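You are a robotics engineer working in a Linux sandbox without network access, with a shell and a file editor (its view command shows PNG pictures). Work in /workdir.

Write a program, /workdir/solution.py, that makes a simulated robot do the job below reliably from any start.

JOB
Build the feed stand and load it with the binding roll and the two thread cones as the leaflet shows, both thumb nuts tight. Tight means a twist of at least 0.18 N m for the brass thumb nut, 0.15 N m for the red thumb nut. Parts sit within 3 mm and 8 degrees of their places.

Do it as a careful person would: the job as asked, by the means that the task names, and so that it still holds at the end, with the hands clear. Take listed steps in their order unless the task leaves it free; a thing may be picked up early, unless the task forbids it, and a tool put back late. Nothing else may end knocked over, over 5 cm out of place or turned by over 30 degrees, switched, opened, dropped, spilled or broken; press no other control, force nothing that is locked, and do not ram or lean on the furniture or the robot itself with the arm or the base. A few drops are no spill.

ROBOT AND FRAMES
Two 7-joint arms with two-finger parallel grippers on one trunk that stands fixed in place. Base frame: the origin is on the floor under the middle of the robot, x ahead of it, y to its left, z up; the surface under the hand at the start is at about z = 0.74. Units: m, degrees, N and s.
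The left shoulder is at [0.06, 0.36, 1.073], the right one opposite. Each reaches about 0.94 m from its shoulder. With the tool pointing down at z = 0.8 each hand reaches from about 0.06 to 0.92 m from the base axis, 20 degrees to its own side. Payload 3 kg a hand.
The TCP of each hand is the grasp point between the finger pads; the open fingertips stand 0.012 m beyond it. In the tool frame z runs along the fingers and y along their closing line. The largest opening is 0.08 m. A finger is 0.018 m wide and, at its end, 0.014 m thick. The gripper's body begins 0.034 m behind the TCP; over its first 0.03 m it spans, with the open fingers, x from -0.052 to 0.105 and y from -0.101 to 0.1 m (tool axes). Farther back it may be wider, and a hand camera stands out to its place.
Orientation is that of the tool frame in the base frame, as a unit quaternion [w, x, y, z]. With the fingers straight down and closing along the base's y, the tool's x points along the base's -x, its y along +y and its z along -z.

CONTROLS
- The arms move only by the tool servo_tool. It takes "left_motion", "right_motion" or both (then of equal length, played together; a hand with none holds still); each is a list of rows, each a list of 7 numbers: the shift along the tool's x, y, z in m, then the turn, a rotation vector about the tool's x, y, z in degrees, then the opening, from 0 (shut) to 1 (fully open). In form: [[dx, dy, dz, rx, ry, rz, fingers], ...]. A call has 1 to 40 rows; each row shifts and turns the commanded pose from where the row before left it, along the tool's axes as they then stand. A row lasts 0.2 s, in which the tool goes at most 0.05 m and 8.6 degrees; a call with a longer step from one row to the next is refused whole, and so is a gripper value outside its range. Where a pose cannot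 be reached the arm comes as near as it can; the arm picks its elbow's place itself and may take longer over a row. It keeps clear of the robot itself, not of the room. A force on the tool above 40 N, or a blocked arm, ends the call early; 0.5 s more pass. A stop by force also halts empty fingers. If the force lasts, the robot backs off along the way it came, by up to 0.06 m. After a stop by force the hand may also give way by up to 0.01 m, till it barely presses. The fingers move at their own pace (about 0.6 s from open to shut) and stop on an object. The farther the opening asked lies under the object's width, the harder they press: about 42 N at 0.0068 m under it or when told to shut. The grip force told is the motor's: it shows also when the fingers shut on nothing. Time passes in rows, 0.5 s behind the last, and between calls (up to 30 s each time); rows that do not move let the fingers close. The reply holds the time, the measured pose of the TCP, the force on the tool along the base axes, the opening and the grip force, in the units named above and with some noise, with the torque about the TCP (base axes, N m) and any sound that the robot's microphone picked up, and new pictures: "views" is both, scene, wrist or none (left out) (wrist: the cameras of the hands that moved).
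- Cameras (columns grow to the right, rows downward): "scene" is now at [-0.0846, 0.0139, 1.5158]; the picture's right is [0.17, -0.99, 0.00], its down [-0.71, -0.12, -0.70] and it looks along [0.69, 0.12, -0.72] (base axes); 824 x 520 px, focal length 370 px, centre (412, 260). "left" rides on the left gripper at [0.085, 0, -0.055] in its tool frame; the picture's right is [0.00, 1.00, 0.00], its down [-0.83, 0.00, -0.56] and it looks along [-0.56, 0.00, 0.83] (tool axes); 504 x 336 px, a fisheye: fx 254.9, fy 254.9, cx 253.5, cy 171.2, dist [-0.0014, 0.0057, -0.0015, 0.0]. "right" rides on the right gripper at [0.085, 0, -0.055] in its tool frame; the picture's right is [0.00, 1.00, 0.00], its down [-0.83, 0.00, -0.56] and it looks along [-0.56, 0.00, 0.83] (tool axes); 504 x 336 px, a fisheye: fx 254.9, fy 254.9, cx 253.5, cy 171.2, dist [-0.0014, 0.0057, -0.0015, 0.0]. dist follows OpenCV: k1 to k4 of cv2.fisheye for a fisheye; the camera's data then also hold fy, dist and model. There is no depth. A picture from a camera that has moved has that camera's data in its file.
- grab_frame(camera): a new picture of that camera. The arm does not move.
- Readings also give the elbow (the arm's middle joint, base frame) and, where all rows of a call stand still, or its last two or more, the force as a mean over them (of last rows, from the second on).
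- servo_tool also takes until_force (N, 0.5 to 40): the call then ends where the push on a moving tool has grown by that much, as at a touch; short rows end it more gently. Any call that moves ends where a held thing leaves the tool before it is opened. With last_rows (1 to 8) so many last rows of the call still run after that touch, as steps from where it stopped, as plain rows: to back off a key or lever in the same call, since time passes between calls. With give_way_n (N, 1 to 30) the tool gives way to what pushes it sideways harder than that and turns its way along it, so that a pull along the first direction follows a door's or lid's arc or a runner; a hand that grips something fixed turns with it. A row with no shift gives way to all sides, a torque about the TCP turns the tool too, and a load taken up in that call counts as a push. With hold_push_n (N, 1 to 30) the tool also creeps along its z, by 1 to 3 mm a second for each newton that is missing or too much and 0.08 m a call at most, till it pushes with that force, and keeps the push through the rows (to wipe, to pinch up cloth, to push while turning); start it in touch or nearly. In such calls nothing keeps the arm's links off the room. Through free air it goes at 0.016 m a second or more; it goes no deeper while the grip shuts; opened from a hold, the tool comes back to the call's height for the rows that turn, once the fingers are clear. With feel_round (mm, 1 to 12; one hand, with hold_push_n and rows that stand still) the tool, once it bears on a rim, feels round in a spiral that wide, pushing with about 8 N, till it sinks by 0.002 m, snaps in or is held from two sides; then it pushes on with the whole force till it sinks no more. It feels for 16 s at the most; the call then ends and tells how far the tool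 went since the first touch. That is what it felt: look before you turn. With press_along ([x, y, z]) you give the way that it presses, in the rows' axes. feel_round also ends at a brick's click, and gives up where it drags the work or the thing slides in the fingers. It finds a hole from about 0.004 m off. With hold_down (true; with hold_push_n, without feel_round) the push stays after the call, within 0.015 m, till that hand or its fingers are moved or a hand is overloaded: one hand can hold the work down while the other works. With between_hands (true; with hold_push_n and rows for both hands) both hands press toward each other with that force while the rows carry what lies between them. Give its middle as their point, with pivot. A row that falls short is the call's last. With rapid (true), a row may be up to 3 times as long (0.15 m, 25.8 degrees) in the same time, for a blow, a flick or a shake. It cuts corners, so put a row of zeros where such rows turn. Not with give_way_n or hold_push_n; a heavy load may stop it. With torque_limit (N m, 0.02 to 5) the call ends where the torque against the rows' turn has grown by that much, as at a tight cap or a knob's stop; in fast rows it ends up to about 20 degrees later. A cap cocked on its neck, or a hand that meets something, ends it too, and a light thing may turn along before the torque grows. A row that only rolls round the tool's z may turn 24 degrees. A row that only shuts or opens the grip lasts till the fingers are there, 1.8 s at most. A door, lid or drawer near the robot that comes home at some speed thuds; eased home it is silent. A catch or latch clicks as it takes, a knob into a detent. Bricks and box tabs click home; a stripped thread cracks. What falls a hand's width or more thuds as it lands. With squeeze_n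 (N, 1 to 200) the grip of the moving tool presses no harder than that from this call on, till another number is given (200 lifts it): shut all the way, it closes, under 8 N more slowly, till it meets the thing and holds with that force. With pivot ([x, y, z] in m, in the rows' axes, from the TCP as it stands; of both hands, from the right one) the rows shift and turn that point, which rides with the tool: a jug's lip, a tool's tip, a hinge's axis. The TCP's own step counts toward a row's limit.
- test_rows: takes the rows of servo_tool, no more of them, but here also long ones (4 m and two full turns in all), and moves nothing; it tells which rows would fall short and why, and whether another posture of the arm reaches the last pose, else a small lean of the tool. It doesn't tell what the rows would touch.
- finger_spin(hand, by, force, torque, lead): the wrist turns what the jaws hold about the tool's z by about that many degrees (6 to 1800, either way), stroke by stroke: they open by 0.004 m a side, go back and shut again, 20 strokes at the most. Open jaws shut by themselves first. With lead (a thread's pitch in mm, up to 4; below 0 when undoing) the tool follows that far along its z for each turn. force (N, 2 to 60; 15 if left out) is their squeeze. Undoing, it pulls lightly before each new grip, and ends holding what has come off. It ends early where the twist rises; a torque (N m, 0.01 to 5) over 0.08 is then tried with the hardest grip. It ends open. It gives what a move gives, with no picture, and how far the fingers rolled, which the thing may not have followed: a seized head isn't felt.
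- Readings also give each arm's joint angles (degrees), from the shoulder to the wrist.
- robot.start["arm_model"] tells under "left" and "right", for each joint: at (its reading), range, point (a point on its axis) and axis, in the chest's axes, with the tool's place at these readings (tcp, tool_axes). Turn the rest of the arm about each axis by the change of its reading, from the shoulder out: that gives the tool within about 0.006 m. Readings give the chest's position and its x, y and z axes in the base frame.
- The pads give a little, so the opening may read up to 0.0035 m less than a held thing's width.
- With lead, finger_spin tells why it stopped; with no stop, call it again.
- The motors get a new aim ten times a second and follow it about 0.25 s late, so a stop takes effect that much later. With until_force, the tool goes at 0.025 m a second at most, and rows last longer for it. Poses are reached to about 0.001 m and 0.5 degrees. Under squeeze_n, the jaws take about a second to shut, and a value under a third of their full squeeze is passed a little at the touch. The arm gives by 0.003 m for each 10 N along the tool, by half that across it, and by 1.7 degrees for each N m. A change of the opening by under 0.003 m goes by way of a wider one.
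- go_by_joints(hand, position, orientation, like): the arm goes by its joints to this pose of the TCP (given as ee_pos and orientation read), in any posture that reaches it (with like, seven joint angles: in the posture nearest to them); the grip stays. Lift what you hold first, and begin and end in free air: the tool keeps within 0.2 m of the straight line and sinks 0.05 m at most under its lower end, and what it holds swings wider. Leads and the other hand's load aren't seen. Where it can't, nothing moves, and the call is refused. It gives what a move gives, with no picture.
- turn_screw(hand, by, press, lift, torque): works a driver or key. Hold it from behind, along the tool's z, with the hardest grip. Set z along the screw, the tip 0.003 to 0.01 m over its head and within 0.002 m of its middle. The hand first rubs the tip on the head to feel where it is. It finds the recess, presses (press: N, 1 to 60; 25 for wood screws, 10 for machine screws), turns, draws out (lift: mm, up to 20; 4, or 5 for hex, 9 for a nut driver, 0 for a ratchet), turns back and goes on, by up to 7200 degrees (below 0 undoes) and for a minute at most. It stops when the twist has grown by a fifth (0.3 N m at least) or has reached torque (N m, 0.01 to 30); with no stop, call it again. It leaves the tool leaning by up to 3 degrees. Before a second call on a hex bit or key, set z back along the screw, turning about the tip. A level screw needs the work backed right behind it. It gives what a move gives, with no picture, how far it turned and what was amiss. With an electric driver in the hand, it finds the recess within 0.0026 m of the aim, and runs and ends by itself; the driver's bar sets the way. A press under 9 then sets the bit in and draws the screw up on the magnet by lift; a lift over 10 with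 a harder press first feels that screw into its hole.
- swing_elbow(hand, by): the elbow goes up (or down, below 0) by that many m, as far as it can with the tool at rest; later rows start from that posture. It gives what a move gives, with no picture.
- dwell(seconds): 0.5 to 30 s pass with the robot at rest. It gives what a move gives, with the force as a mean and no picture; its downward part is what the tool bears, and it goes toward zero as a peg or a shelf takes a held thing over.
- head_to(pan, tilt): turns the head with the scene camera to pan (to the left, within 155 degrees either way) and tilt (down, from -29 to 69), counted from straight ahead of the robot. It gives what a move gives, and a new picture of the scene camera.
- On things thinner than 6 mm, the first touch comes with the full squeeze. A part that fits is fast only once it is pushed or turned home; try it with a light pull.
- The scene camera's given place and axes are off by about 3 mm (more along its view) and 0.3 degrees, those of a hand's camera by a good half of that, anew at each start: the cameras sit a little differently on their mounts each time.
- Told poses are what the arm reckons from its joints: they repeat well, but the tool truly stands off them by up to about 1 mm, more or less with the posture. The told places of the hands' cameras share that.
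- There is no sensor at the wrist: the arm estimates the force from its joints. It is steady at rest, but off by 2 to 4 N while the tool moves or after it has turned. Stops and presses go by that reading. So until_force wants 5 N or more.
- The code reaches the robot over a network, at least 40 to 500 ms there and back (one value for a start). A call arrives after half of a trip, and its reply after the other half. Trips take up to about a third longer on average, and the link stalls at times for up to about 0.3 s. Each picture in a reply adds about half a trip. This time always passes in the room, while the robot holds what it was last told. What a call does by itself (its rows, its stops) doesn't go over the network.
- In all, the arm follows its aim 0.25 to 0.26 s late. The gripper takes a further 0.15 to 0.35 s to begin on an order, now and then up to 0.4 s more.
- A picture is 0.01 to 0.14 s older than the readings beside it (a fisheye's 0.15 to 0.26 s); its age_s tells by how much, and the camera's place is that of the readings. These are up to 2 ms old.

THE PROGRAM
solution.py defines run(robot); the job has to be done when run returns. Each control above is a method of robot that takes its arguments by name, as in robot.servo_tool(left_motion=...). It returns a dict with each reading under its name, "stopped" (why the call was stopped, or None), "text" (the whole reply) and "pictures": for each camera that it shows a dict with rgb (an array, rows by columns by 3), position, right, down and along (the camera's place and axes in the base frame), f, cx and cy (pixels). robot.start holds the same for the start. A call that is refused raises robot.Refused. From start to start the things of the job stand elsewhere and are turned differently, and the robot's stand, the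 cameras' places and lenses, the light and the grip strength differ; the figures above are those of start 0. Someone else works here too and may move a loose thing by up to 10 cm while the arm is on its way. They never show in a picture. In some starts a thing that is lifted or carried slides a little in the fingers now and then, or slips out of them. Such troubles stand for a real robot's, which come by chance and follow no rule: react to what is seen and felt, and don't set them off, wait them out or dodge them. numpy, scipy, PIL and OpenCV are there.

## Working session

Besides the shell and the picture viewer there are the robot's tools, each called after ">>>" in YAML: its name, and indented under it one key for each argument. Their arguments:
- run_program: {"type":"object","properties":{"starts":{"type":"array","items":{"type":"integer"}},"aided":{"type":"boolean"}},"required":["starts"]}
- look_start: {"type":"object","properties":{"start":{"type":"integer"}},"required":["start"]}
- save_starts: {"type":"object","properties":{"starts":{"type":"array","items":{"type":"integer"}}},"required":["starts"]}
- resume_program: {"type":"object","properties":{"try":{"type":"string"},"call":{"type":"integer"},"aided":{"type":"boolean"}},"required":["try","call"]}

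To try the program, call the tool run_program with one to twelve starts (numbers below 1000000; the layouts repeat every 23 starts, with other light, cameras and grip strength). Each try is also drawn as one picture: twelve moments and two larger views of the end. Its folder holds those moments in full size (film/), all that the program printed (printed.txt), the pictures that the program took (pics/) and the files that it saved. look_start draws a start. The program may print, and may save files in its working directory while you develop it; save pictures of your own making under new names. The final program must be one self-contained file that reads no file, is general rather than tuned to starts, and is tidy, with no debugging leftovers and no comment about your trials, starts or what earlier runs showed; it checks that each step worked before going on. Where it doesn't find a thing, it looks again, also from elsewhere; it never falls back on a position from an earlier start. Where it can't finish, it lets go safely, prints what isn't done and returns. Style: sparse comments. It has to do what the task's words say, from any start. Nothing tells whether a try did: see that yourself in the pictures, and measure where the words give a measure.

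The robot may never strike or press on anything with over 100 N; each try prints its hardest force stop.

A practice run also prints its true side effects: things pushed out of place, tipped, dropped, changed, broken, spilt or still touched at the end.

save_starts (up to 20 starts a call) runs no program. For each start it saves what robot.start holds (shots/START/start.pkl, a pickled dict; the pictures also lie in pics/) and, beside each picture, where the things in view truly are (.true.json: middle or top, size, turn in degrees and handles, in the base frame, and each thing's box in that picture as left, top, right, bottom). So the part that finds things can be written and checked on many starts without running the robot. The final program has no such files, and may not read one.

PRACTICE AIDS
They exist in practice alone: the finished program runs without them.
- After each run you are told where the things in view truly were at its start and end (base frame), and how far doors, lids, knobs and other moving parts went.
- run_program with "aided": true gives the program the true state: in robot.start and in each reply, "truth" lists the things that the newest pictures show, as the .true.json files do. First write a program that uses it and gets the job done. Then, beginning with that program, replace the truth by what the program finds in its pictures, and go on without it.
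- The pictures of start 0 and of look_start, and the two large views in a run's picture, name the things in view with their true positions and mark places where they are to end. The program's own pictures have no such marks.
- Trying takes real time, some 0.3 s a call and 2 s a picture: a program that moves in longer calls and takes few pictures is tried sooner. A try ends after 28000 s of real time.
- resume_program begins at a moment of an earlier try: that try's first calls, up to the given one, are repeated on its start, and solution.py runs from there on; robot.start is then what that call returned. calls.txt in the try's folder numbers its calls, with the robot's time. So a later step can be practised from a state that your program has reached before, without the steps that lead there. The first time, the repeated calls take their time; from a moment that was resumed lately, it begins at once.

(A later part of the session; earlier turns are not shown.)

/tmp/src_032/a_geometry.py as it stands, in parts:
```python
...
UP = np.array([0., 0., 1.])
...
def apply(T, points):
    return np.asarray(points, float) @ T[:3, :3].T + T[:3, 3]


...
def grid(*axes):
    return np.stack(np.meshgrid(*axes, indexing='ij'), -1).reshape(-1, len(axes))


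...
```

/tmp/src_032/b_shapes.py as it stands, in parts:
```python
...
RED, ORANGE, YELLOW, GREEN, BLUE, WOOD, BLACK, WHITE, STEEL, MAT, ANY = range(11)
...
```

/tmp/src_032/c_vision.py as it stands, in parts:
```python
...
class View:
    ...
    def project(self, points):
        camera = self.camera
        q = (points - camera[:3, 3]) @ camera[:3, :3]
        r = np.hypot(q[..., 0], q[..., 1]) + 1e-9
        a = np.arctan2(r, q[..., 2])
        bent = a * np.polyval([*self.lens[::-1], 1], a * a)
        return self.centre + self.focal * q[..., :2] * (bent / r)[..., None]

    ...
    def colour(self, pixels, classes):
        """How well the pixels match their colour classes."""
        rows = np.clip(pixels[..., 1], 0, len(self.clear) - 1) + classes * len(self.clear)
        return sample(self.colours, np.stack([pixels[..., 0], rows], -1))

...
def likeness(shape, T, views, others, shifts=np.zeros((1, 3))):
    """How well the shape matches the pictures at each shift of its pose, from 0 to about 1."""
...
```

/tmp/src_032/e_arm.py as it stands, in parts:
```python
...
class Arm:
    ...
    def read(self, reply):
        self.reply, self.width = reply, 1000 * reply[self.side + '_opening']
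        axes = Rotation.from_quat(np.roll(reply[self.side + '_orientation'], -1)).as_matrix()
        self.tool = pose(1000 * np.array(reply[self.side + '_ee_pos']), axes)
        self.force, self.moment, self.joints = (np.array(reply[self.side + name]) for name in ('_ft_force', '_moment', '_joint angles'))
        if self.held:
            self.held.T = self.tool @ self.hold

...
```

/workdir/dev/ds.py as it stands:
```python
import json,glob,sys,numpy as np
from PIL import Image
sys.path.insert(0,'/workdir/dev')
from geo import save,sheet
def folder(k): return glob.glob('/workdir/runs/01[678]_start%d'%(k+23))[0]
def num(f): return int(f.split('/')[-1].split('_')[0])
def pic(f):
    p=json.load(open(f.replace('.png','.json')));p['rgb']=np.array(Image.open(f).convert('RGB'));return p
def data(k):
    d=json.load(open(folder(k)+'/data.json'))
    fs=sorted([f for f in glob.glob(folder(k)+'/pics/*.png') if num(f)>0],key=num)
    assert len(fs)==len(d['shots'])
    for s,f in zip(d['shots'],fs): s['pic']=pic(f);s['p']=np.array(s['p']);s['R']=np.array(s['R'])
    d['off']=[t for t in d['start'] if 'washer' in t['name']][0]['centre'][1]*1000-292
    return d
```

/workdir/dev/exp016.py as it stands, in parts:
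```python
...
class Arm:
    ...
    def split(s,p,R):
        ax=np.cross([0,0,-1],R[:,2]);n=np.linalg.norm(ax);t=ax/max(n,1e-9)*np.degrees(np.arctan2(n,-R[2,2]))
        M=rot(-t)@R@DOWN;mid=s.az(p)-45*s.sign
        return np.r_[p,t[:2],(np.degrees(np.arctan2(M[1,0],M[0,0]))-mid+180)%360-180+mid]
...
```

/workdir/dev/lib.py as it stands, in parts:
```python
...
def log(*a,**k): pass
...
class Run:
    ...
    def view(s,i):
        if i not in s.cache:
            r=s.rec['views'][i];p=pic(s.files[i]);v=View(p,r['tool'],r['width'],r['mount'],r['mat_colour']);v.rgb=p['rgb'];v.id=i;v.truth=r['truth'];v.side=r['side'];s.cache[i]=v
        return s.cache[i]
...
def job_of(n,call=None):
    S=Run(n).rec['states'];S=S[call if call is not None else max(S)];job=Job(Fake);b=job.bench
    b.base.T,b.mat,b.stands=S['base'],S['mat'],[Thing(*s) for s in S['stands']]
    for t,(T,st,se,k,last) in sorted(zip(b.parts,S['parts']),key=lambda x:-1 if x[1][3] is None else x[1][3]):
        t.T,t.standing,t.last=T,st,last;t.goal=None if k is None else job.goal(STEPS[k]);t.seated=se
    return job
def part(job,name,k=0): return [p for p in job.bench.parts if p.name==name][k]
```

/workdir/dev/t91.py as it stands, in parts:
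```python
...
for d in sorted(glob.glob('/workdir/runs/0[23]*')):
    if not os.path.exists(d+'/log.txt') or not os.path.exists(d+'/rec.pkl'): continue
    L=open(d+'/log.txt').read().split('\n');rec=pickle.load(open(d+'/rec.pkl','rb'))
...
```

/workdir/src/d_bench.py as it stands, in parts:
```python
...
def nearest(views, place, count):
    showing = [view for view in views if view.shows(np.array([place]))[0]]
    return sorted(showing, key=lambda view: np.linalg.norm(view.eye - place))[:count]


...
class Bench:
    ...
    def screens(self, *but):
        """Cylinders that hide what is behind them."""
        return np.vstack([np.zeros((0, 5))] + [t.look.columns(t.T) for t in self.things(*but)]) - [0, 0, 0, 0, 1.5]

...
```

```bash
cd /workdir; cat dev/t96.py; cat dev/lib.py; cat dev/t92.py; cat dev/t93.py; cat dev/t98.py
```

```text
from lib import *
def setup(n,call,name,lo,hi):
    job=job_of(n,call);r=Run(n);t=[p for p in job.bench.parts if p.name==name and p.last is not None and not p.seated][0];t.T=None
    return job,t,[r.view(i) for i in sorted(r.files) if lo<=i<=hi]
if __name__=='__main__':
    ims=[]
    for n,call,name,lo,hi,T in [('033_17',135,'spring',136,142,pose((653,322,761))),('033_3',151,'spring',152,157,pose((683,252,799))),('033_20',None,'spring',0,0,None)][:2]:
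        job,t,V=setup(n,call,name,lo,hi);b=job.bench;mid=apply(T,UP*8)
        print(n,[v.id for v in V],'like',likeness(t.shape,T,V,b.screens(t)),'sheen',sheen(mid,V),'possible',b.possible(t,T),[[round(float(x),1) for x in w[0][1]] for w in b.attitudes(t,mid)])
        s,F=b.match(t,mid,V,b.attitudes(t,mid)[0]);print(s,F[:3,3])
        P=apply(T,t.shape.edges[:,:3]);ims+=[raw(v,P,250,14) for v in nearest(V,mid,4)]
    r=Run('033_20')
    for f in r.fits:
        if f['name']=='plate' and 245<=f['call']<=251:
            print(f['kind'],f['call'],f['score'],tilt(f['T']));v=r.view(f['views'][-1]);P=apply(f['T'],SHAPES['plate'].edges[:,:3]);ims+=[raw(v,P,250,14),overlay(v,[(SHAPES['plate'],f['T'])],f['others'],250,P,14)]
    job,t,V=setup('033_10',613,'guide',614,622)
    ims+=[raw(v,np.array([852,132,765])+grid([-70,30],[-60,60],[0]),250,5) for v in nearest(V,np.array([852,132,765]),3)]
    job,t,V=setup('033_12',73,'white flange',74,78)
    ims+=[raw(v,np.array([781,291,780])+grid([-70,70],[-70,70],[0]),250,5) for v in nearest(V,np.array([781,291,780]),2)]
    sheet('show',ims,5)
import sys,glob,os
sys.path.insert(0,'/workdir/dev')
from ds import *
from geo import axes
for _f in sorted(glob.glob('/workdir/src/[a-z]_*.py')): exec(compile(open(_f).read(),_f,'exec'))
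NONE=np.zeros((0,5))
def tool_of(p):
    A=axes(p).T;N=np.array([[0,1,0],[-.8262,0,-.5634],[-.5634,0,.8262]]).T
    return pose(1000*np.array(p['position'])-A@CAMERA_FROM_TOOL,A@N.T)
def views_of(d):
    out={}
    for side in ('left','right'):
        mount=np.eye(4);col=None;out[side]=[]
        for s in d['shots']:
            if s['side']!=side: continue
            v=View(s['pic'],tool_of(s['pic']),80,mount,col);col=v.mat_colour;v.rgb=s['pic']['rgb'];v.tag=s['tag'];out[side].append(v)
    return out
def overlay(v,items,others=NONE,size=320,box=None,pad=8):
    R=[v.features(sh,T,others)[0] for sh,T in items];R=np.vstack(R)
    if not len(R): return np.zeros((size,size,3),np.uint8)
    uv=v.project(R[:,:3]);b=uv if box is None else v.project(box)
    c=(b.min(0)+b.max(0))/2;h=(b.max(0)-b.min(0)).max()/2+pad;k=size/2/h
    M=np.array([[-k,0,size/2+k*c[0]],[0,-k,size/2+k*c[1]]])
    im=cv2.warpAffine((255*(v.rgb/255.)**0.7).astype(np.uint8),M,(size,size),flags=cv2.INTER_CUBIC)
    for q,r in zip(uv@M[:,:2].T+M[:,2],R): cv2.circle(im,tuple(int(a) for a in np.round(q)),1,(255,0,255) if r[6:9].any() else (0,255,255),-1)
    return im
PAL=np.array([(255,0,0),(255,140,0),(255,255,0),(0,200,0),(0,80,255),(150,100,50),(0,0,0),(255,255,255),(255,0,255),(120,160,150)],float)
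def classes(v):
    m=v.colours.reshape(11,*v.clear.shape)[:10].copy();m[8]*=0.6;m[9]*=0.5
    im=np.where((m.max(0)>0.3)[...,None],PAL[m.argmax(0)],70)*(0.4+0.6*v.clear[...,None])
    return im.astype(np.uint8)[::-1,::-1]
import pickle
def calibrated(k):
    d=data(k);V=views_of(d);C=pickle.load(open('/workdir/dev/calib.pkl','rb'))
    for side in V: V[side][0].mount[:]=C[k,side][0]
    d['base']=C[k,'left'][1];d['bases']={s:C[k,s][1] for s in V}
    return d,V
def rv(T): return Rotation.from_matrix(T[:3,:3]).as_rotvec(degrees=True)
TRUE={'washer':'washer','white flange':'white','roll':'binding','yellow flange':'yellow','spring':'spring','roller':'roller','pin':'spool pin','plate':'plate','pad':'foam','holder':'holder','black cone':'black thread','red cone':'red thread'}
def true_err(d,name,T):
    mid=apply(T,UP*SHAPES[name].height/2)
    if name=='mast': return np.linalg.norm(mid-[845,-338+d['off'],842]),0
    if name=='guide': return np.linalg.norm(mid-[863.5,181+d['off'],772]),0
    if name not in TRUE: return -1,0
    return min((np.linalg.norm(mid-1000*np.array(t['centre'])),t['tilt']) for t in d['start'] if TRUE[name] in t['name'])
def log(*a,**k): pass
def bench_of(k):
    b=Bench();b.base.T,b.mat,P=pickle.load(open('/workdir/dev/found%d.pkl'%k,'rb'))
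    for t,(T,st) in zip(b.parts,P): t.T,t.standing=T,st
    return b
class Fake:
    start={s+k:v for s,y in (('left',.38),('right',-.38)) for k,v in (('_opening',.08),('_orientation',[0,0,1,0]),('_ee_pos',[.43,y,1.1]),('_ft_force',[0,0,0]),('_joint angles',[0]*7),('_moment',[0]*3))}
def run_dir(n): return glob.glob('/workdir/runs/%03d_*'%n)[0] if isinstance(n,int) else '/workdir/runs/'+n.replace('_','_start').replace('startstart','start')
class Run:
    def __init__(s,n):
        s.dir=run_dir(n);s.rec=pickle.load(open(s.dir+'/rec.pkl','rb'));s.fits=s.rec['fits']
        fs=sorted([f for f in glob.glob(s.dir+'/pics/*.png') if num(f)>0 and 'scene' not in f],key=num)
        s.files={};s.cache={};k=0
        for i in sorted(s.rec['views']):
            r=s.rec['views'][i]
            while k<len(fs) and (r['side'] not in fs[k] or np.linalg.norm(1000*np.array(json.load(open(fs[k][:-3]+'json'))['position'])-apply(r['tool'],[85,0,-55]))>4): k+=1
            if k<len(fs): s.files[i]=fs[k];k+=1
    def view(s,i):
        if i not in s.cache:
            r=s.rec['views'][i];p=pic(s.files[i]);v=View(p,r['tool'],r['width'],r['mount'],r['mat_colour']);v.rgb=p['rgb'];v.id=i;v.truth=r['truth'];v.side=r['side'];s.cache[i]=v
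        return s.cache[i]
def look_of(f): return SHAPES[f['name']]+SHAPES[STANDS[f['name']]] if f['standing'] else SHAPES[f['name']]
def raw(v,P,size=320,pad=8):
    uv=v.project(P);c=(uv.min(0)+uv.max(0))/2;h=(uv.max(0)-uv.min(0)).max()/2+pad;k=size/2/h
    M=np.array([[-k,0,size/2+k*c[0]],[0,-k,size/2+k*c[1]]])
    return cv2.warpAffine((255*(v.rgb/255.)**0.7).astype(np.uint8),M,(size,size),flags=cv2.INTER_CUBIC)
def job_of(n,call=None):
    S=Run(n).rec['states'];S=S[call if call is not None else max(S)];job=Job(Fake);b=job.bench
    b.base.T,b.mat,b.stands=S['base'],S['mat'],[Thing(*s) for s in S['stands']]
    for t,(T,st,se,k,last) in sorted(zip(b.parts,S['parts']),key=lambda x:-1 if x[1][3] is None else x[1][3]):
        t.T,t.standing,t.last=T,st,last;t.goal=None if k is None else job.goal(STEPS[k]);t.seated=se
    return job
def part(job,name,k=0): return [p for p in job.bench.parts if p.name==name][k]
from lib import *
import time
def show(p,goal): return 'none' if not p.arm else '%s %s cost %.1f pitch %d %s'%(p.thing.name,p.arm.side,p.cost,angle(p.grip.tool[:3,2],-UP),'GOAL' if p.goal is goal else 'to %s t%d'%(np.round(p.goal.T[:3,3]),tilt(p.goal.T)) if p.goal else 'FETCH')
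def play(n,call,steps=14,fix=None):
    job=job_of(n,call);b=job.bench
    if fix: fix(job)
    for t in b.parts:
        if t.T is not None and not t.goal and not t.standing: b.settle(t,t.T)
    und=job.undone;last=max(rank(p) for p in b.parts if p.seated);skip=[s for s in und() if STEPS.index(s)<last and (s.name!=STEPS[last].name or last>16)]
    job.undone=lambda:[s for s in und() if s not in skip]
    n0=len(job.undone())
    for k in range(steps):
        step=job.undone()[0];goal=job.goal(step)
        things=[p for p in b.parts if p.name==step.name and not p.seated and p.T is not None]
        things=[p for p in things if p.goal] or [p for p in things if b.astray(p)] or things
        if not things: break
        t0=time.time();p=job.planner.next_move(things,goal);print(n,call,step.name,'->',show(p,goal),'%.1fs'%(time.time()-t0))
        if not p.arm: break
        if not p.goal: p=p._replace(goal=next(job.planner.spots(p.thing,p.thing.middle))[0])
        b.take(p.thing);p.thing.T=p.goal.seat;p.thing.goal=p.goal if p.goal.host else None;p.thing.seated=bool(p.goal.host)
        if len(job.undone())<n0 and not any(t.T is not None and b.astray(t) for t in b.parts): break
if __name__=='__main__':
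    for a in sys.argv[1:]:
        n,c=a.split(':');play(n,int(c))
from lib import *
job=job_of(sys.argv[1],int(sys.argv[2]));b=job.bench;P=job.planner
t=[p for p in b.parts if p.name==sys.argv[3] and p.T is not None and p.last is not None][0]
print(np.round(t.T[:3,3],1),tilt(t.T))
mov=[p for p in b.parts if p.T is not None and p is not t and not (p.goal and p.goal.step.post==SPINDLE)]
for away in ({}, {p:None for p in mov}):
  with b.supposing(away):
    for g in grips(t)[:30:2]:
        arm=job.arms[1];tools=t.T@spins(t,t.lying)@g.tool;be=arm.beads(tools,g.opening)
        print('pitch %d'%angle(g.tool[:3,2],-UP),'z %.1f'%g.tool[2,3],'gap',np.round(P.gaps(be,t).max(),1),'ground',np.round(P.ground(be).max(),1),'self',np.round(b.room(be,[t]).max(),1),'cost',[float(round(P.picking(a,t,g)[0],1)) for a in job.arms])
from lib import *
for d in sorted(glob.glob('/workdir/runs/03[013]_*')):
    rec=pickle.load(open(d+'/rec.pkl','rb'));V=rec['views'];out=[]
    for i in sorted(V):
        L=[t for t in V[i]['truth'] or [] if 'mast' in t['name'] and abs(t['centre'][0]-.74)<.01 and t['centre'][2]>.84]
        if L: out.append('%d:%d,%d t%d y%d'%(i,round(L[0]['centre'][0]*1000),round(L[0]['centre'][2]*1000),L[0]['tilt'],L[0].get('yaw',L[0].get('turn',0))))
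    if out: print(d[-11:],' | '.join(out[-6:]))
print(L)
```

```bash
cd /workdir; cat dev/devlog.py; cat build.py; cat /tmp/drops.txt; ls runs | tail -40
```

```text
# ---- development logging
import pickle, time
REC = dict(views={}, fits=[], calls=0, moves=[])
STATE = {}
def _r(v, n=1): return np.round(np.asarray(v, float), n).tolist()
def _rv(T): return Rotation.from_matrix(T[:3, :3]).as_rotvec(degrees=True)
def _d(A, B, at=None):
    at = np.zeros(3) if at is None else at
    return '%s %s' % (_r(apply(B, at) - apply(A, at)), _r(_rv(pose(axes=B[:3, :3] @ A[:3, :3].T))))
LINES = []
def say(*a):
    LINES.append('%4d %5.0f ' % (REC['calls'], STATE.get('t', 0)) + ' '.join(map(str, a)))
    open('log.txt', 'a').write(LINES[-1] + '\n')
def _fit(kind, thing, T, views, **k):
    b = STATE['job'].bench
    REC['fits'].append(dict(kind=kind, name=thing.name, standing=thing.standing, before=thing.T, T=T, views=[v.id for v in views], others=b.screens(thing), call=REC['calls'], **k))
TRUE = {'washer': 'washer', 'white flange': 'white', 'roll': 'binding', 'yellow flange': 'yellow', 'spring': 'spring', 'roller': 'roller', 'pin': 'spool pin', 'plate': 'plate', 'pad': 'foam', 'holder': 'holder', 'black cone': 'black thread', 'red cone': 'red thread'}
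def _true(thing, T):
    mid = apply(T, UP * thing.shape.height / 2)
    L = [t for t in STATE.get('truth') or [] if TRUE.get(thing.name, '?') in t['name']]
    if not L: return ''
    t = min(L, key=lambda t: np.linalg.norm(mid - 1000 * np.array(t['centre'])))
    return 'TRUE-est %s tilt %s' % (_r(1000 * np.array(t['centre']) - mid), t['tilt'])
def log(kind, *a):
    if kind == 'follow':
        arm, part, opt = a
        REC['moves'].append((REC['calls'], arm.side, part[-1], arm.tool, arm.force, arm.width, arm.reply[arm.side + '_joint angles'], opt, arm.reply[arm.side + '_elbow']))
        if arm.reply['stopped'] and 'until_force' not in opt: say('STOPPED', arm.reply['stopped'], _r(arm.tool[:3, 3]))
        extra = [l for l in arm.reply['text'].split('\n') if any(w in l.lower() for w in ('sound', 'thud', 'crack', 'click', 'heard', 'microphone'))]
        if extra: say('SOUND', extra)
    elif kind == 'view':
        arm, v = a; v.id = REC['calls']
        REC['views'][v.id] = dict(side=arm.side, tool=arm.tool, width=arm.width, mount=arm.mount, mat_colour=v.mat_colour, truth=arm.reply.get('truth'))
    elif kind == 'base': say('base', _r(a[0][:3, 3]), _r(_rv(a[0])), _r(a[1], 2))
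    elif kind == 'calibrated': say('calibrated', a[0].side, _r(a[1][:3, 3]), _r(_rv(a[1]), 2), 'mount', _r(a[0].mount[:3, 3]), _r(_rv(a[0].mount), 2), _r(a[2], 2))
    elif kind == 'found': say('found', a[0].name, _r(a[1], 2), *(() if a[0].T is None else (_r(a[0].T[:3, 3]), 't%d' % tilt(a[0].T), a[0].standing)))
    elif kind == 'inspect':
        t, T, views, score, share = a; _fit(kind, t, T, views, score=score); say('  inspect', t.name, _d(t.T, T), 'score %.2f share %.2f' % (score, share), _true(t, T))
    elif kind == 'hold':
        arm, firm, slid, views, scores, took = a; t = arm.held; I = inverse(arm.tool); _fit(kind, t, firm, views, slid=slid, scores=scores)
        say('  hold', 'firm', _d(I @ t.T, I @ firm), 'slid', _d(I @ t.T, I @ slid), _r(scores, 2), 'SLID' * took, _true(t, firm))
    elif kind == 'host':
        t, T, views, share = a; _fit(kind, t, T, views, score=share); say('  host', t.name, _d(t.T, T, UP * t.shape.height), 'share %.2f' % share, 'at', _r(T[:3, 3]), 't%.1f' % tilt(T))
    elif kind == 'onpost':
        t, goal, T, views, score, share = a; _fit(kind, t, T, views, score=score); say('  onpost', t.name, _r(T[:3, 3] - goal.seat[:3, 3]), 't%.1f' % tilt(T), 'score %.2f share %.2f' % (score, share), _true(t, T))
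    elif kind == 'plan':
        name, p, goal = a
        say('PLAN', name, *(('none',) if not p.arm else (p.thing.name, p.arm.side, 'cost %.1f pitch %d' % (p.cost, angle(p.grip.tool[:3, 2], -UP)), 'from', _r(p.thing.T[:3, 3], 0), '' if p.goal is goal else 'to %s' % _r(p.goal.T[:3, 3], 0) if p.goal else 'FETCH')))
        REC.setdefault('states', {})[REC['calls']] = _state(STATE['job']); pickle.dump(REC, open('rec.pkl', 'wb'))
    elif kind == 'aim':
        arm, goal = a; t = arm.held
        if 'truth' in STATE['robot'].start and t.name in TRUE and goal.host:
            r = STATE['robot'].grab_frame(camera=arm.side); REC['calls'] += 1
            v = View(r['pictures'][arm.side], arm.tool, arm.width, arm.mount, arm.mat_colour); v.id = REC['calls']
            REC['views'][v.id] = dict(side=arm.side, tool=arm.tool, width=arm.width, mount=arm.mount, mat_colour=v.mat_colour, truth=r.get('truth'))
            _fit('aim', t, t.T, [v], goal=goal.T)
            L = [q for q in r.get('truth') or [] if TRUE[t.name] in q['name']]
            if L:
                q = min(L, key=lambda q: np.linalg.norm(t.middle - 1000 * np.array(q['centre'])))
                b = STATE['job'].bench.base.T; nominal = np.array([695, 60 + 50 * round((b[1, 3] - 60) / 50), 0]) + apply(inverse(b), goal.T[:3, 3])
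                e = (1000 * np.array(q['centre']) - nominal) * [1, 1, 0]
                say('  AIM', t.name, 'true miss', _r(e[:2], 2), 'tool', _r((e @ arm.tool[:3, :3])[:2], 2), 'believed', _r((t.middle - goal.T[:3, 3])[:2], 2), 'tilt', q['tilt'])
    elif kind == 'grip': say('  grip w %.1f (%.1f) F %s' % (a[0].width, a[1].grip.width, _r(a[0].force)), a[0].reply[a[0].side + '_grasp_force'])
    elif kind in ('touch', 'entry', 'down', 'push'): say('  ' + kind, 'left %.1f F %s' % (a[1], _r(a[0].force)), 'z %.1f' % a[0].tool[2, 3], 'stop' if a[0].reply['stopped'] else '')
    elif kind == 'stroke': say('    stroke', a[1], 'w %.1f F %s M %s z %.1f' % (a[0].width, _r(a[0].force), a[0].reply[a[0].side + '_moment'], a[0].tool[2, 3]), a[0].reply[a[0].side + '_grasp_force'])
    elif kind == 'trouble':
        import sys
        say('TROUBLE', sys.exc_info()[1]); REC.setdefault('states', {})[REC['calls']] = _state(STATE['job'])
    else: say(kind, *a)
def _state(job):
    b = job.bench
    return dict(base=b.base.T, mat=b.mat, stands=[(t.name, t.T) for t in b.stands], arms=[(a.mount.copy(), a.mat_colour) for a in job.arms],
                parts=[(t.T, t.standing, t.seated, STEPS.index(t.goal.step) if t.goal else None, t.last) for t in b.parts])
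def _restore(job, S):
    b = job.bench; b.base.T, b.mat, b.stands = S['base'], S['mat'], [Thing(*s) for s in S['stands']]
    for a, (m, c) in zip(job.arms, S['arms']): a.mount[:] = m; a.mat_colour = c
    for t, (T, st, se, k, last) in sorted(zip(b.parts, S['parts']), key=lambda x: -1 if x[1][3] is None else x[1][3]):
        t.T, t.standing, t.last = T, st, last
        t.goal = None if k is None else job.goal(STEPS[k]); t.seated = se
    job.recover()
RESUME, DROPS = None, {}
def _drops(job):
    lower = job.lower
    def dropping(arm, goal):
        name = arm.held.name
        if DROPS.get(name):
            share = DROPS[name].pop(0)
            if share is None: share = RANDOM.uniform(0.05, 0.85)
            way = job.planner.route(arm, raised(goal.T @ job.planner.placing(arm, arm.held, inverse(arm.hold), arm.grip_width, goal)[1] @ inverse(arm.hold), goal.entry + HOVER))
            poses = sum([arm.line(a, b) for a, b in zip([arm.tool] + way, way)], [])
            arm.follow(poses[:max(1, int(share * len(poses)))]); thing = arm.held; arm.held = None; w = arm.width
            arm.fingers(w + 10); arm.fingers(0); thing.lose(); say('FORCED DROP', name, _r(arm.tool[:3, 3]))
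            raise Trouble('dropped')
        return lower(arm, goal)
    job.lower = dropping
    advance, undone, count, skipped = job.advance, job.undone, {}, []
    def advancing(step):
        count[step] = count.get(step, 0) + 1
        if count[step] > 13 or (count[step] > 3 and STATE.get('unfound') == step):
            say('SKIPPED', step.name); print('SKIPPED', step.name); skipped.extend(s for s in STEPS[STEPS.index(step):] if s.post == step.post)
            for p in job.bench.parts:
                if p.T is None and p.last is not None: p.last = None
            return
        try: advance(step)
        except Trouble as t:
            if 'not to be found' in str(t): STATE['unfound'] = step; count[step] += 3
            raise
    job.advance, job.undone = advancing, lambda: [s for s in undone() if s not in skipped]
class Counting:
    def __init__(s, robot): s.robot = robot; s.start = robot.start; s.Refused = robot.Refused
    def __getattr__(s, name):
        def call(**k):
            r = getattr(s.robot, name)(**k); REC['calls'] += 1
            STATE['t'] = r.get('time_s', STATE.get('t', 0))
            if r.get('pictures'): STATE['truth'] = r.get('truth')
            return r
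        return call
def run(robot):
    STATE['robot'] = robot; job = STATE['job'] = Job(Counting(robot))
    if RESUME: job.eyes.survey = lambda: _restore(job, pickle.loads(RESUME))
    if DROPS:
        plans = DROPS.pop('by', None)
        if plans: DROPS.update(plans[int(abs(robot.start['pictures']['left']['rgb'].astype(int).sum())) % len(plans)])
        global RANDOM
        RANDOM = np.random.default_rng(int(robot.start['pictures']['left']['rgb'].astype(int).sum()))
        say('DROPS', DROPS); _drops(job)
    try:
        job.build()
    finally:
        REC['end'] = [(t.name, t.T, t.seated) for t in [job.bench.base] + job.bench.parts]
        pickle.dump(REC, open('rec.pkl', 'wb'))
"""python build.py [final]: joins src/ into solution.py"""
import glob, re, sys
text = ''.join(open(f).read() + '\n' for f in sorted(glob.glob('/workdir/src/[a-z]_*.py'))).rstrip('\n') + '\n'
text = re.sub(r'\n{4,}', '\n\n\n', text)
if sys.argv[1:] == ['final']:
    text = re.sub(r'^ *log\(.*\n', '', text, flags=re.M)
else:
    text += open('/workdir/dev/devlog.py').read()
compile(text, 'solution.py', 'exec')
open('/workdir/solution.py', 'w').write(text)
print(len(text.split('\n')), 'lines')
N = [None]
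DROPS = {'by': [{'spring': N*1, 'pin': N*1, 'holder': N*1, 'mast': N*1, 'red nut': N*1, 'washer': N*1, 'plate': [0.85]},
                {'roller': N*1, 'spring': N*1, 'brass nut': N*1, 'pin': N*1, 'black cone': N*1, 'mast': N*1, 'guide': N*1},
                {'white flange': N*1, 'spring': N*1, 'pin': N*1, 'pad': [0.85], 'red cone': N*1, 'guide': N*1, 'red nut': N*1},
                {'roll': N*1, 'yellow flange': N*1, 'brass nut': N*1, 'pad': N*1, 'holder': N*2, 'plate': N*1, 'mast': N*1}]}
027_start62
027_start63
027_start65
027_start66
028_start18
029_start1
030_start0
030_start12
030_start13
030_start15
030_start18
030_start2
030_start22
030_start3
030_start38
030_start4
030_start41
030_start7
031_start1
031_start11
031_start14
031_start16
031_start21
031_start5
031_start6
031_start9
032_start46
032_start48
033_start0
033_start10
033_start12
033_start13
033_start15
033_start17
033_start2
033_start20
033_start3
033_start4
033_start7
033_start8
```

```bash
cd /workdir/dev; cat > t100.py <<'EOF'
from lib import *
from t96 import setup
def sh(place,views):
    points = place + grid([-4, 0, 4], [-4, 0, 4], [0, 4])
    V=nearest(views, place, 3)
    return [round(float(np.mean([f(v) for v in V])),2) for f in (lambda v:v.colour(v.project(points),STEEL).mean(),lambda v:v.colour(v.project(points),WHITE).mean(),lambda v:np.maximum(v.colour(v.project(points),WHITE),v.colour(v.project(points),STEEL)).mean())] if V else None
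for d in sorted(glob.glob('/workdir/runs/033_*')):
    n=d[-11:].lstrip('/').replace('_start','_');n=n[n.index('033'):]
    r=Run(n);L=open(d+'/log.txt').read().split('\n')
    for l in L:
        if 'FORCED DROP spring' in l:
            call=int(l.split()[0]);calls=[c for c in r.rec['states'] if c>=call]
            c=min(calls);job=job_of(n,c);b=job.bench;t=part(job,'spring');t.T=None
            ids=[i for i in sorted(r.files) if c<i<=c+14][:7];V=[r.view(i) for i in ids]
            tr=[q for v in V for q in (v.truth or []) if 'spring' in q['name']]
            print(n,c,ids,'true',tr and (np.round(1000*np.array(tr[-1]['centre'])),tr[-1]['tilt'],sh(1000*np.array(tr[-1]['centre']),V)))
            out=[]
            for s in b.stands:
                if s.name=='peg':
                    mid=apply(s.T,UP*8)
                    if sh(mid,V): out.append((np.round(mid[:2]).tolist(),sh(mid,V),round(float(likeness(t.shape,s.T,nearest(V,mid,6),b.screens(t,s))[0]),2)))
            print('   pegs',out)
EOF
OMP_NUM_THREADS=1 python t100.py 2>&1 | head -40
```

```text
033_0 133 [136, 137, 138, 139, 140, 145, 147] true (array([695., 160., 852.]), 0, [0.06, 0.07, 0.1])
   pegs [([593.0, 295.0], [0.0, 0.04, 0.04], 0.32), ([720.0, 292.0], [0.0, 0.03, 0.03], 0.17), ([653.0, 322.0], [0.0, 0.02, 0.02], 0.29)]
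033_10 130 [133, 134, 135, 136, 137, 138, 139] true (array([684., 152., 807.]), 0, [0.1, 0.41, 0.43])
   pegs [([593.0, 245.0], [0.0, 0.09, 0.09], 0.25), ([720.0, 242.0], [0.0, 0.02, 0.02], 0.19), ([653.0, 272.0], [0.0, 0.02, 0.02], 0.32)]
033_15 145 [148, 149, 150, 152, 154, 155, 157] true (array([653., 322., 769.]), 0, [0.24, 0.15, 0.26])
   pegs [([593.0, 295.0], [0.0, 0.06, 0.06], 0.37), ([720.0, 292.0], [0.0, 0.05, 0.05], 0.26), ([653.0, 322.0], [0.23, 0.16, 0.26], 0.77)]
033_17 135 [138, 139, 142, 144, 146, 147, 148] true (array([653., 322., 769.]), 0, [0.17, 0.12, 0.21])
   pegs [([593.0, 296.0], [0.0, 0.07, 0.07], 0.37), ([720.0, 293.0], [0.0, 0.06, 0.06], 0.24), ([653.0, 323.0], [0.18, 0.11, 0.22], 0.77)]
033_2 144 [147, 148, 149, 151, 152, 157] true []
   pegs [([594.0, 245.0], [0.0, 0.03, 0.03], 0.32), ([720.0, 243.0], [0.0, 0.02, 0.02], 0.23), ([654.0, 272.0], [0.0, 0.02, 0.02], 0.32)]
033_20 131 [134, 135, 136, 137, 138, 139, 142] true (array([681., 158., 807.]), 0, [0.15, 0.44, 0.45])
   pegs [([593.0, 245.0], [0.0, 0.05, 0.05], 0.31), ([720.0, 242.0], [0.0, 0.02, 0.02], 0.19), ([652.0, 272.0], [0.0, 0.01, 0.01], 0.33)]
033_3 151 [154, 155, 156, 157, 158, 159, 161] true (array([683., 252., 807.]), 0, [0.18, 0.41, 0.42])
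   pegs [([593.0, 345.0], [0.0, 0.05, 0.05], 0.27), ([720.0, 342.0], [0.0, 0.04, 0.04], 0.2), ([653.0, 372.0], [0.0, 0.01, 0.01], 0.35)]
033_4 132 [135, 136, 137, 139, 140, 145, 146] true (array([694., 209., 896.]), 1, [0.22, 0.21, 0.31])
   pegs [([593.0, 345.0], [0.0, 0.05, 0.05], 0.29), ([720.0, 343.0], [0.0, 0.05, 0.05], 0.16), ([653.0, 373.0], [0.0, 0.02, 0.02], 0.27)]
033_7 146 [149, 150, 151, 152, 153, 158, 160] true (array([694., 159., 851.]), 0, [0.09, 0.02, 0.11])
   pegs [([593.0, 295.0], [0.0, 0.02, 0.02], 0.31), ([720.0, 292.0], [0.0, 0.05, 0.05], 0.2), ([652.0, 322.0], [0.0, 0.02, 0.02], 0.27)]
033_8 141 [144, 145, 146, 147, 148, 153, 155] true (array([695., 160., 852.]), 0, [0.12, 0.09, 0.16])
   pegs [([593.0, 295.0], [0.0, 0.08, 0.08], 0.26), ([720.0, 292.0], [0.0, 0.05, 0.05], 0.15), ([653.0, 322.0], [0.0, 0.03, 0.03], 0.24)]
```

```bash
cd /workdir; ls runs/033_start15 runs/032_start46; cd dev; OMP_NUM_THREADS=1 python t98.py | cut -c1-260 | head -40; tail -42 ../runs/033_start15/log.txt | cut -c1-170
```

```text
runs/032_start46:
calls.txt
film
film.png
pics
printed.txt
solution.py

runs/033_start15:
calls.txt
film
film.png
log.txt
pics
printed.txt
rec.pkl
solution.py
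030_start15 466:740,854 t0 y-2 | 482:740,854 t0 y-1 | 493:740,854 t0 y-1 | 504:740,854 t0 y-2 | 515:740,854 t0 y-2 | 534:740,854 t0 y-2
030_start38 435:741,854 t0 y-90 | 436:741,854 t0 y-90 | 437:741,854 t0 y-90 | 438:741,854 t0 y-90
030_start41 465:740,854 t0 y-90 | 466:740,854 t0 y-90
033_start15 651:741,854 t0 y-91 | 662:741,854 t0 y-91 | 673:741,854 t0 y-91 | 684:741,854 t0 y-90 | 695:741,854 t0 y-92 | 714:739,855 t1 y-90
[]
 621  1479     stroke 11 w 24.8 F [1.6, 4.1, 2.2] M [-0.07, 0.6, 0.04] z 956.7 10.2
 624  1485   host base [0.2, -0.1, -0.2] [-0.0, -0.0, 0.0] share 0.73 at [693.8, 59.9, 752.2] t0.2
 624  1485   host mast [-0.1, -0.9, 0.0] [0.3, -0.0, -0.1] share 0.72 at [739.7, -11.4, 763.2] t0.2
 624  1485   onpost red nut [0.4, 0.2, 5.2] t0.1 score 0.73 share 0.56 
 627  1492     stroke 11 w 24.8 F [1.7, 4.1, 2.1] M [-0.18, 0.7, -0.01] z 956.0 10.6
 632  1503     stroke 11 w 24.8 F [0.2, 3.8, 2.7] M [-0.34, 0.56, 0.05] z 955.5 10.4
 637  1514     stroke 11 w 25.1 F [2.6, 4.2, 3.6] M [-0.14, 0.69, 0.1] z 953.6 10.2
 640  1520   host base [0.3, 0.1, -0.1] [-0.0, -0.0, -0.1] share 0.77 at [694.1, 59.9, 752.1] t0.2
 640  1520   host mast [-0.5, 0.1, -0.0] [-0.0, -0.2, 0.2] share 0.66 at [740.0, -11.4, 763.1] t0.3
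 640  1520   onpost red nut [0.6, 0.3, 2.7] t0.3 score 0.75 share 0.57 
 643  1529     stroke 11 w 24.8 F [1.7, 4.9, 1.5] M [-0.19, 0.71, 0.07] z 953.6 9.9
 648  1541     stroke 11 w 25.1 F [1.4, 4.3, 0.0] M [-0.12, 0.69, 0.06] z 952.5 10.7
 651  1548   host base [-0.3, 0.4, -0.1] [-0.0, -0.0, 0.0] share 0.79 at [693.8, 60.3, 752.0] t0.2
 651  1548   host mast [-0.4, -0.4, -0.0] [0.1, -0.1, -0.0] share 0.67 at [739.8, -11.0, 763.0] t0.3
 651  1548   onpost red nut [0.5, 0.3, 1.0] t0.2 score 0.73 share 0.49 
 654  1556     stroke 11 w 24.8 F [3.5, 4.2, 1.9] M [-0.18, 0.75, 0.09] z 952.5 10.4
 659  1569     stroke 11 w 25.7 F [2.1, 6.2, 1.2] M [0.04, 0.64, 0.14] z 951.8 12.1
 662  1575   host base [-0.2, -0.2, 0.2] [-0.0, -0.0, 0.1] share 0.73 at [693.7, 60.0, 752.2] t0.3
 662  1575   host mast [-0.2, -0.0, -0.0] [0.0, -0.1, 0.0] share 0.66 at [739.7, -11.2, 763.3] t0.4
 662  1575   onpost red nut [0.5, 0.4, 0.3] t0.2 score 0.74 share 0.55 
 665  1583     stroke 11 w 25.7 F [2.8, 7.6, 0.3] M [-0.03, 0.8, 0.14] z 951.6 12.4
 670  1596     stroke 11 w 25.4 F [2.3, 6.7, -0.2] M [-0.07, 0.6, 0.2] z 952.7 12.0
 673  1602   host base [0.3, 0.0, -0.0] [-0.0, -0.0, -0.0] share 0.72 at [693.9, 60.0, 752.1] t0.3
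 673  1602   host mast [-0.5, -0.0, -0.0] [0.0, -0.2, 0.1] share 0.64 at [739.9, -11.2, 763.2] t0.6
 673  1602   onpost red nut [0.4, 0.4, -0.3] t0.3 score 0.73 share 0.41 
 676  1610     stroke 11 w 25.7 F [3.7, 5.7, 0.3] M [-0.08, 0.74, 0.13] z 951.8 12.2
 681  1622     stroke 11 w 25.4 F [1.6, 5.7, 1.4] M [-0.18, 0.55, 0.11] z 952.1 10.6
 684  1628   host base [-0.3, 0.2, -0.0] [-0.0, -0.0, 0.1] share 0.72 at [693.6, 60.3, 752.1] t0.3
 684  1628   host mast [-0.3, -0.1, -0.0] [0.0, -0.1, 0.2] share 0.63 at [739.7, -10.9, 763.2] t0.7
 684  1628   onpost red nut [0.4, 0.4, -1.1] t0.3 score 0.69 share 0.38 
 687  1636     stroke 11 w 25.4 F [3.2, 5.6, 3.6] M [-0.09, 0.66, 0.11] z 951.8 11.5
 692  1649     stroke 11 w 25.4 F [1.7, 6.1, -0.4] M [-0.02, 0.58, 0.21] z 951.3 11.9
 695  1655   host base [0.1, -0.1, -0.0] [-0.0, -0.0, -0.0] share 0.74 at [693.7, 60.2, 752.1] t0.3
 695  1655   host mast [0.1, -0.3, 0.0] [0.1, 0.0, 0.0] share 0.70 at [739.8, -11.0, 763.2] t0.7
 695  1655   onpost red nut [0.3, 0.6, -0.7] t0.3 score 0.72 share 0.44 
 702  1667     stroke 30 w 25.1 F [3.4, 3.9, 0.2] M [0.03, 0.2, 0.32] z 951.3 27.5
 703  1669 twist [0.11, 0.19, 0.24, 0.07, 0.23] [-0.07  0.15  0.09]
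 711  1682     stroke 30 w 24.8 F [3.8, 3.8, 1.3] M [-0.29, 0.25, 0.49] z 952.2 28.6
 712  1684 twist [0.31, 0.27, 0.53, 0.21, 0.44] [-0.05  0.27  0.05]
 714  1686   host base [-0.1, -0.1, 0.1] [-0.0, -0.0, -0.0] share 0.71 at [693.6, 60.1, 752.2] t0.3
 714  1686   host mast [-0.3, 1.0, -0.0] [-0.3, -0.1, -0.1] share 0.61 at [739.6, -11.2, 763.3] t0.8
 714  1686   onpost red nut [0.2, 0.0, 2.0] t0.9 score 0.77 share 0.64 
```

```bash
cd /workdir; cp -r src /tmp/src_033; grep -h -A9 -E "PLAN [a-z ]+ mast .* to \[" runs/03[0-3]_*/log.txt | grep -E "PLAN|TROUBLE|inspect" | cut -c1-150 | head -30; echo; grep -E "plate" runs/033_start20/log.txt | cut -c1-170 | head -30
```

```text
 351   756 PLAN black cone mast right cost 0.9 pitch 0 from [845.0, -338.0, 752.0] to [575.0, 60.0, 752.0]
 354   767   inspect mast [-0.7, -0.9, -0.3] [-0.1, 0.1, 0.1] score 0.72 share 0.13 
 355   770   inspect mast [-0.0, 0.4, -0.9] [-0.0, 0.1, -0.1] score 0.79 share 0.13 
 365   788   inspect mast [1.1, 0.6, -0.3] [0.0, -0.1, 0.9] score 0.62 share 0.20 
 365   788 PLAN black cone black cone right cost 2.4 pitch 25 from [921.0, -357.0, 741.0] 
 367   795   inspect black cone [-0.6, -0.2, -0.9] [-0.2, 0.2, 0.0] score 0.81 share 0.12 TRUE-est [0.6, -0.4, -0.2] tilt 0
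 368   798   inspect black cone [-0.1, -0.3, 0.2] [0.2, 0.0, -0.1] score 0.85 share 0.13 TRUE-est [0.7, 0.1, -0.4] tilt 0
 328   749 PLAN holder mast right cost 0.9 pitch 0 from [845.0, -338.0, 752.0] to [575.0, 60.0, 752.0]
 331   757   inspect mast [-1.1, -1.5, -0.0] [-0.1, 0.2, 0.3] score 0.72 share 0.13 
 332   761   inspect mast [-0.1, 0.5, -1.0] [-0.2, 0.2, -0.4] score 0.75 share 0.13 
 342   781   inspect mast [-0.1, -0.3, -0.3] [-0.3, 0.1, -0.7] score 0.64 share 0.22 
 342   781 PLAN holder holder right cost 3.5 pitch 32 from [938.0, -362.0, 740.0] 
 343   786   inspect holder [-0.7, -0.2, 0.2] [0.0, 0.0, 0.0] score 0.84 share 0.25 TRUE-est [0.5, 0.2, -0.6] tilt 0
 344   790   inspect holder [0.1, 0.0, -0.2] [-0.1, 0.1, 0.0] score 0.74 share 0.19 TRUE-est [0.4, 0.1, -0.4] tilt 0
 332   741 PLAN holder mast right cost 0.9 pitch 0 from [844.0, -338.0, 753.0] to [575.0, 60.0, 752.0]
 335   750   inspect mast [-0.2, -1.1, -0.2] [-0.2, 0.2, 0.3] score 0.75 share 0.15 
 336   753   inspect mast [0.1, 0.5, -0.9] [-0.2, 0.1, -0.3] score 0.81 share 0.15 
 346   772   inspect mast [-0.1, -0.3, -0.6] [-0.2, 0.4, -1.1] score 0.59 share 0.20 
 346   772 PLAN holder holder right cost 13.4 pitch 70 from [932.0, -394.0, 759.0] to [627.0, -300.0, 769.0]
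 348   786   inspect holder [-32.1, 11.7, -2.5] [1.9, -0.6, -170.4] score 1.05 share -0.00 TRUE-est [0.7, 0.6, 0.1] tilt 96
 348   786 PLAN holder holder right cost 16.9 pitch 123 from [900.0, -382.0, 757.0] to [695.0, -320.0, 769.0]
 326   772 PLAN holder mast right cost 0.9 pitch 0 from [845.0, -338.0, 752.0] to [574.0, 61.0, 752.0]
 327   778   inspect mast [-0.0, -0.8, 0.0] [-0.5, -0.0, -0.9] score 0.75 share 0.15 
 328   781   inspect mast [-0.2, 0.6, -0.2] [0.5, 0.0, -1.2] score 0.79 share 0.13 
 333   792 TROUBLE the mast slipped out of the fingers
 338   806 PLAN holder holder right cost 15.0 pitch 77 from [937.0, -350.0, 758.0] to [595.0, -360.0, 769.0]
 324   733 PLAN holder mast right cost 0.9 pitch 0 from [846.0, -339.0, 753.0] to [575.0, 59.0, 752.0]
 325   737   inspect mast [-1.0, -0.7, -0.0] [-0.2, 0.3, 0.3] score 0.73 share 0.14 
 326   741   inspect mast [0.0, 0.6, -0.3] [0.1, 0.1, -0.0] score 0.77 share 0.13 
 336   761   inspect mast [0.5, -0.5, -0.5] [-0.2, 0.2, -0.2] score 0.58 share 0.20 

   0     0 DROPS {'spring': [None], 'pin': [None], 'holder': [None], 'mast': [None], 'red nut': [None], 'washer': [None], 'plate': [0.85]}
  27    92 found plate 0.73 [835.2, -218.7, 760.8] t0 True
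  27    92 found plate 0.7 [835.2, -307.0, 760.6] t0 True
 208   711 PLAN plate plate right cost 1.4 pitch 0 from [835.0, -307.0, 761.0] 
 209   718   inspect plate [-0.1, 0.7, 0.3] [0.0, -0.2, -0.0] score 0.69 share 0.20 TRUE-est [-0.1, 0.3, 0.2] tilt 0
 210   720   inspect plate [-0.1, 0.0, 0.1] [-0.0, -0.1, -0.0] score 0.73 share 0.20 TRUE-est [-0.0, 0.3, 0.0] tilt 0
 217   735 FORCED DROP plate [716.8, -86.6, 893.6]
 222   751 found plate 0.0
 227   773 found plate 0.56 [712.8, -89.5, 779.1] t32 False
 233   803 found plate 0.6 [712.9, -90.0, 778.5] t32 False
 233   803 PLAN plate pin right cost 0.1 pitch 0 from [677.0, -111.0, 763.0] to [574.0, -51.0, 752.0]
 245   854 PLAN pin plate left cost 3.4 pitch 9 from [713.0, -90.0, 779.0] to [594.0, 339.0, 752.0]
 247   866   inspect plate [-0.3, 2.0, -3.4] [-4.2, 1.2, -0.6] score 0.37 share 0.04 TRUE-est [-0.4, -2.5, 4.3] tilt 32
 251   884 found plate 0.0
 256   906 found plate 0.26 [712.8, -89.7, 779.3] t30 False
 262   937 found plate 0.3 [712.9, -89.8, 778.5] t31 False
 268   973 found plate 0.3 [712.8, -90.0, 777.9] t31 False
 274  1009 found plate 0.25 [713.2, -89.9, 776.9] t30 False
 274  1009 PLAN pin plate left cost 3.4 pitch 9 from [713.0, -90.0, 777.0] to [594.0, 339.0, 752.0]
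 276  1034   inspect plate [-1.3, 1.7, -3.5] [-3.1, 0.6, -0.4] score 0.36 share 0.04 TRUE-est [0.2, -2.3, 6.0] tilt 32
 280  1053 found plate 0.0
 286  1079 found plate 0.25 [712.8, -89.3, 779.6] t30 False
 292  1112 found plate 0.29 [713.0, -89.7, 778.9] t31 False
 298  1153 found plate 0.5 [741.4, 129.2, 756.8] t13 False
 304  1195 found plate 0.24 [712.9, -89.7, 777.6] t31 False
 304  1195 PLAN pin plate left cost 3.4 pitch 9 from [713.0, -90.0, 778.0] to [594.0, 339.0, 752.0]
 307  1226   inspect plate [-1.9, 1.2, -5.9] [-6.6, 3.0, -2.3] score 0.39 share 0.03 TRUE-est [1.1, -2.3, 7.7] tilt 32
 311  1245 found plate 0.0
 316  1269 found plate 0.25 [712.7, -89.4, 779.2] t31 False
 322  1303 found plate 0.29 [712.9, -89.8, 779.0] t31 False
```

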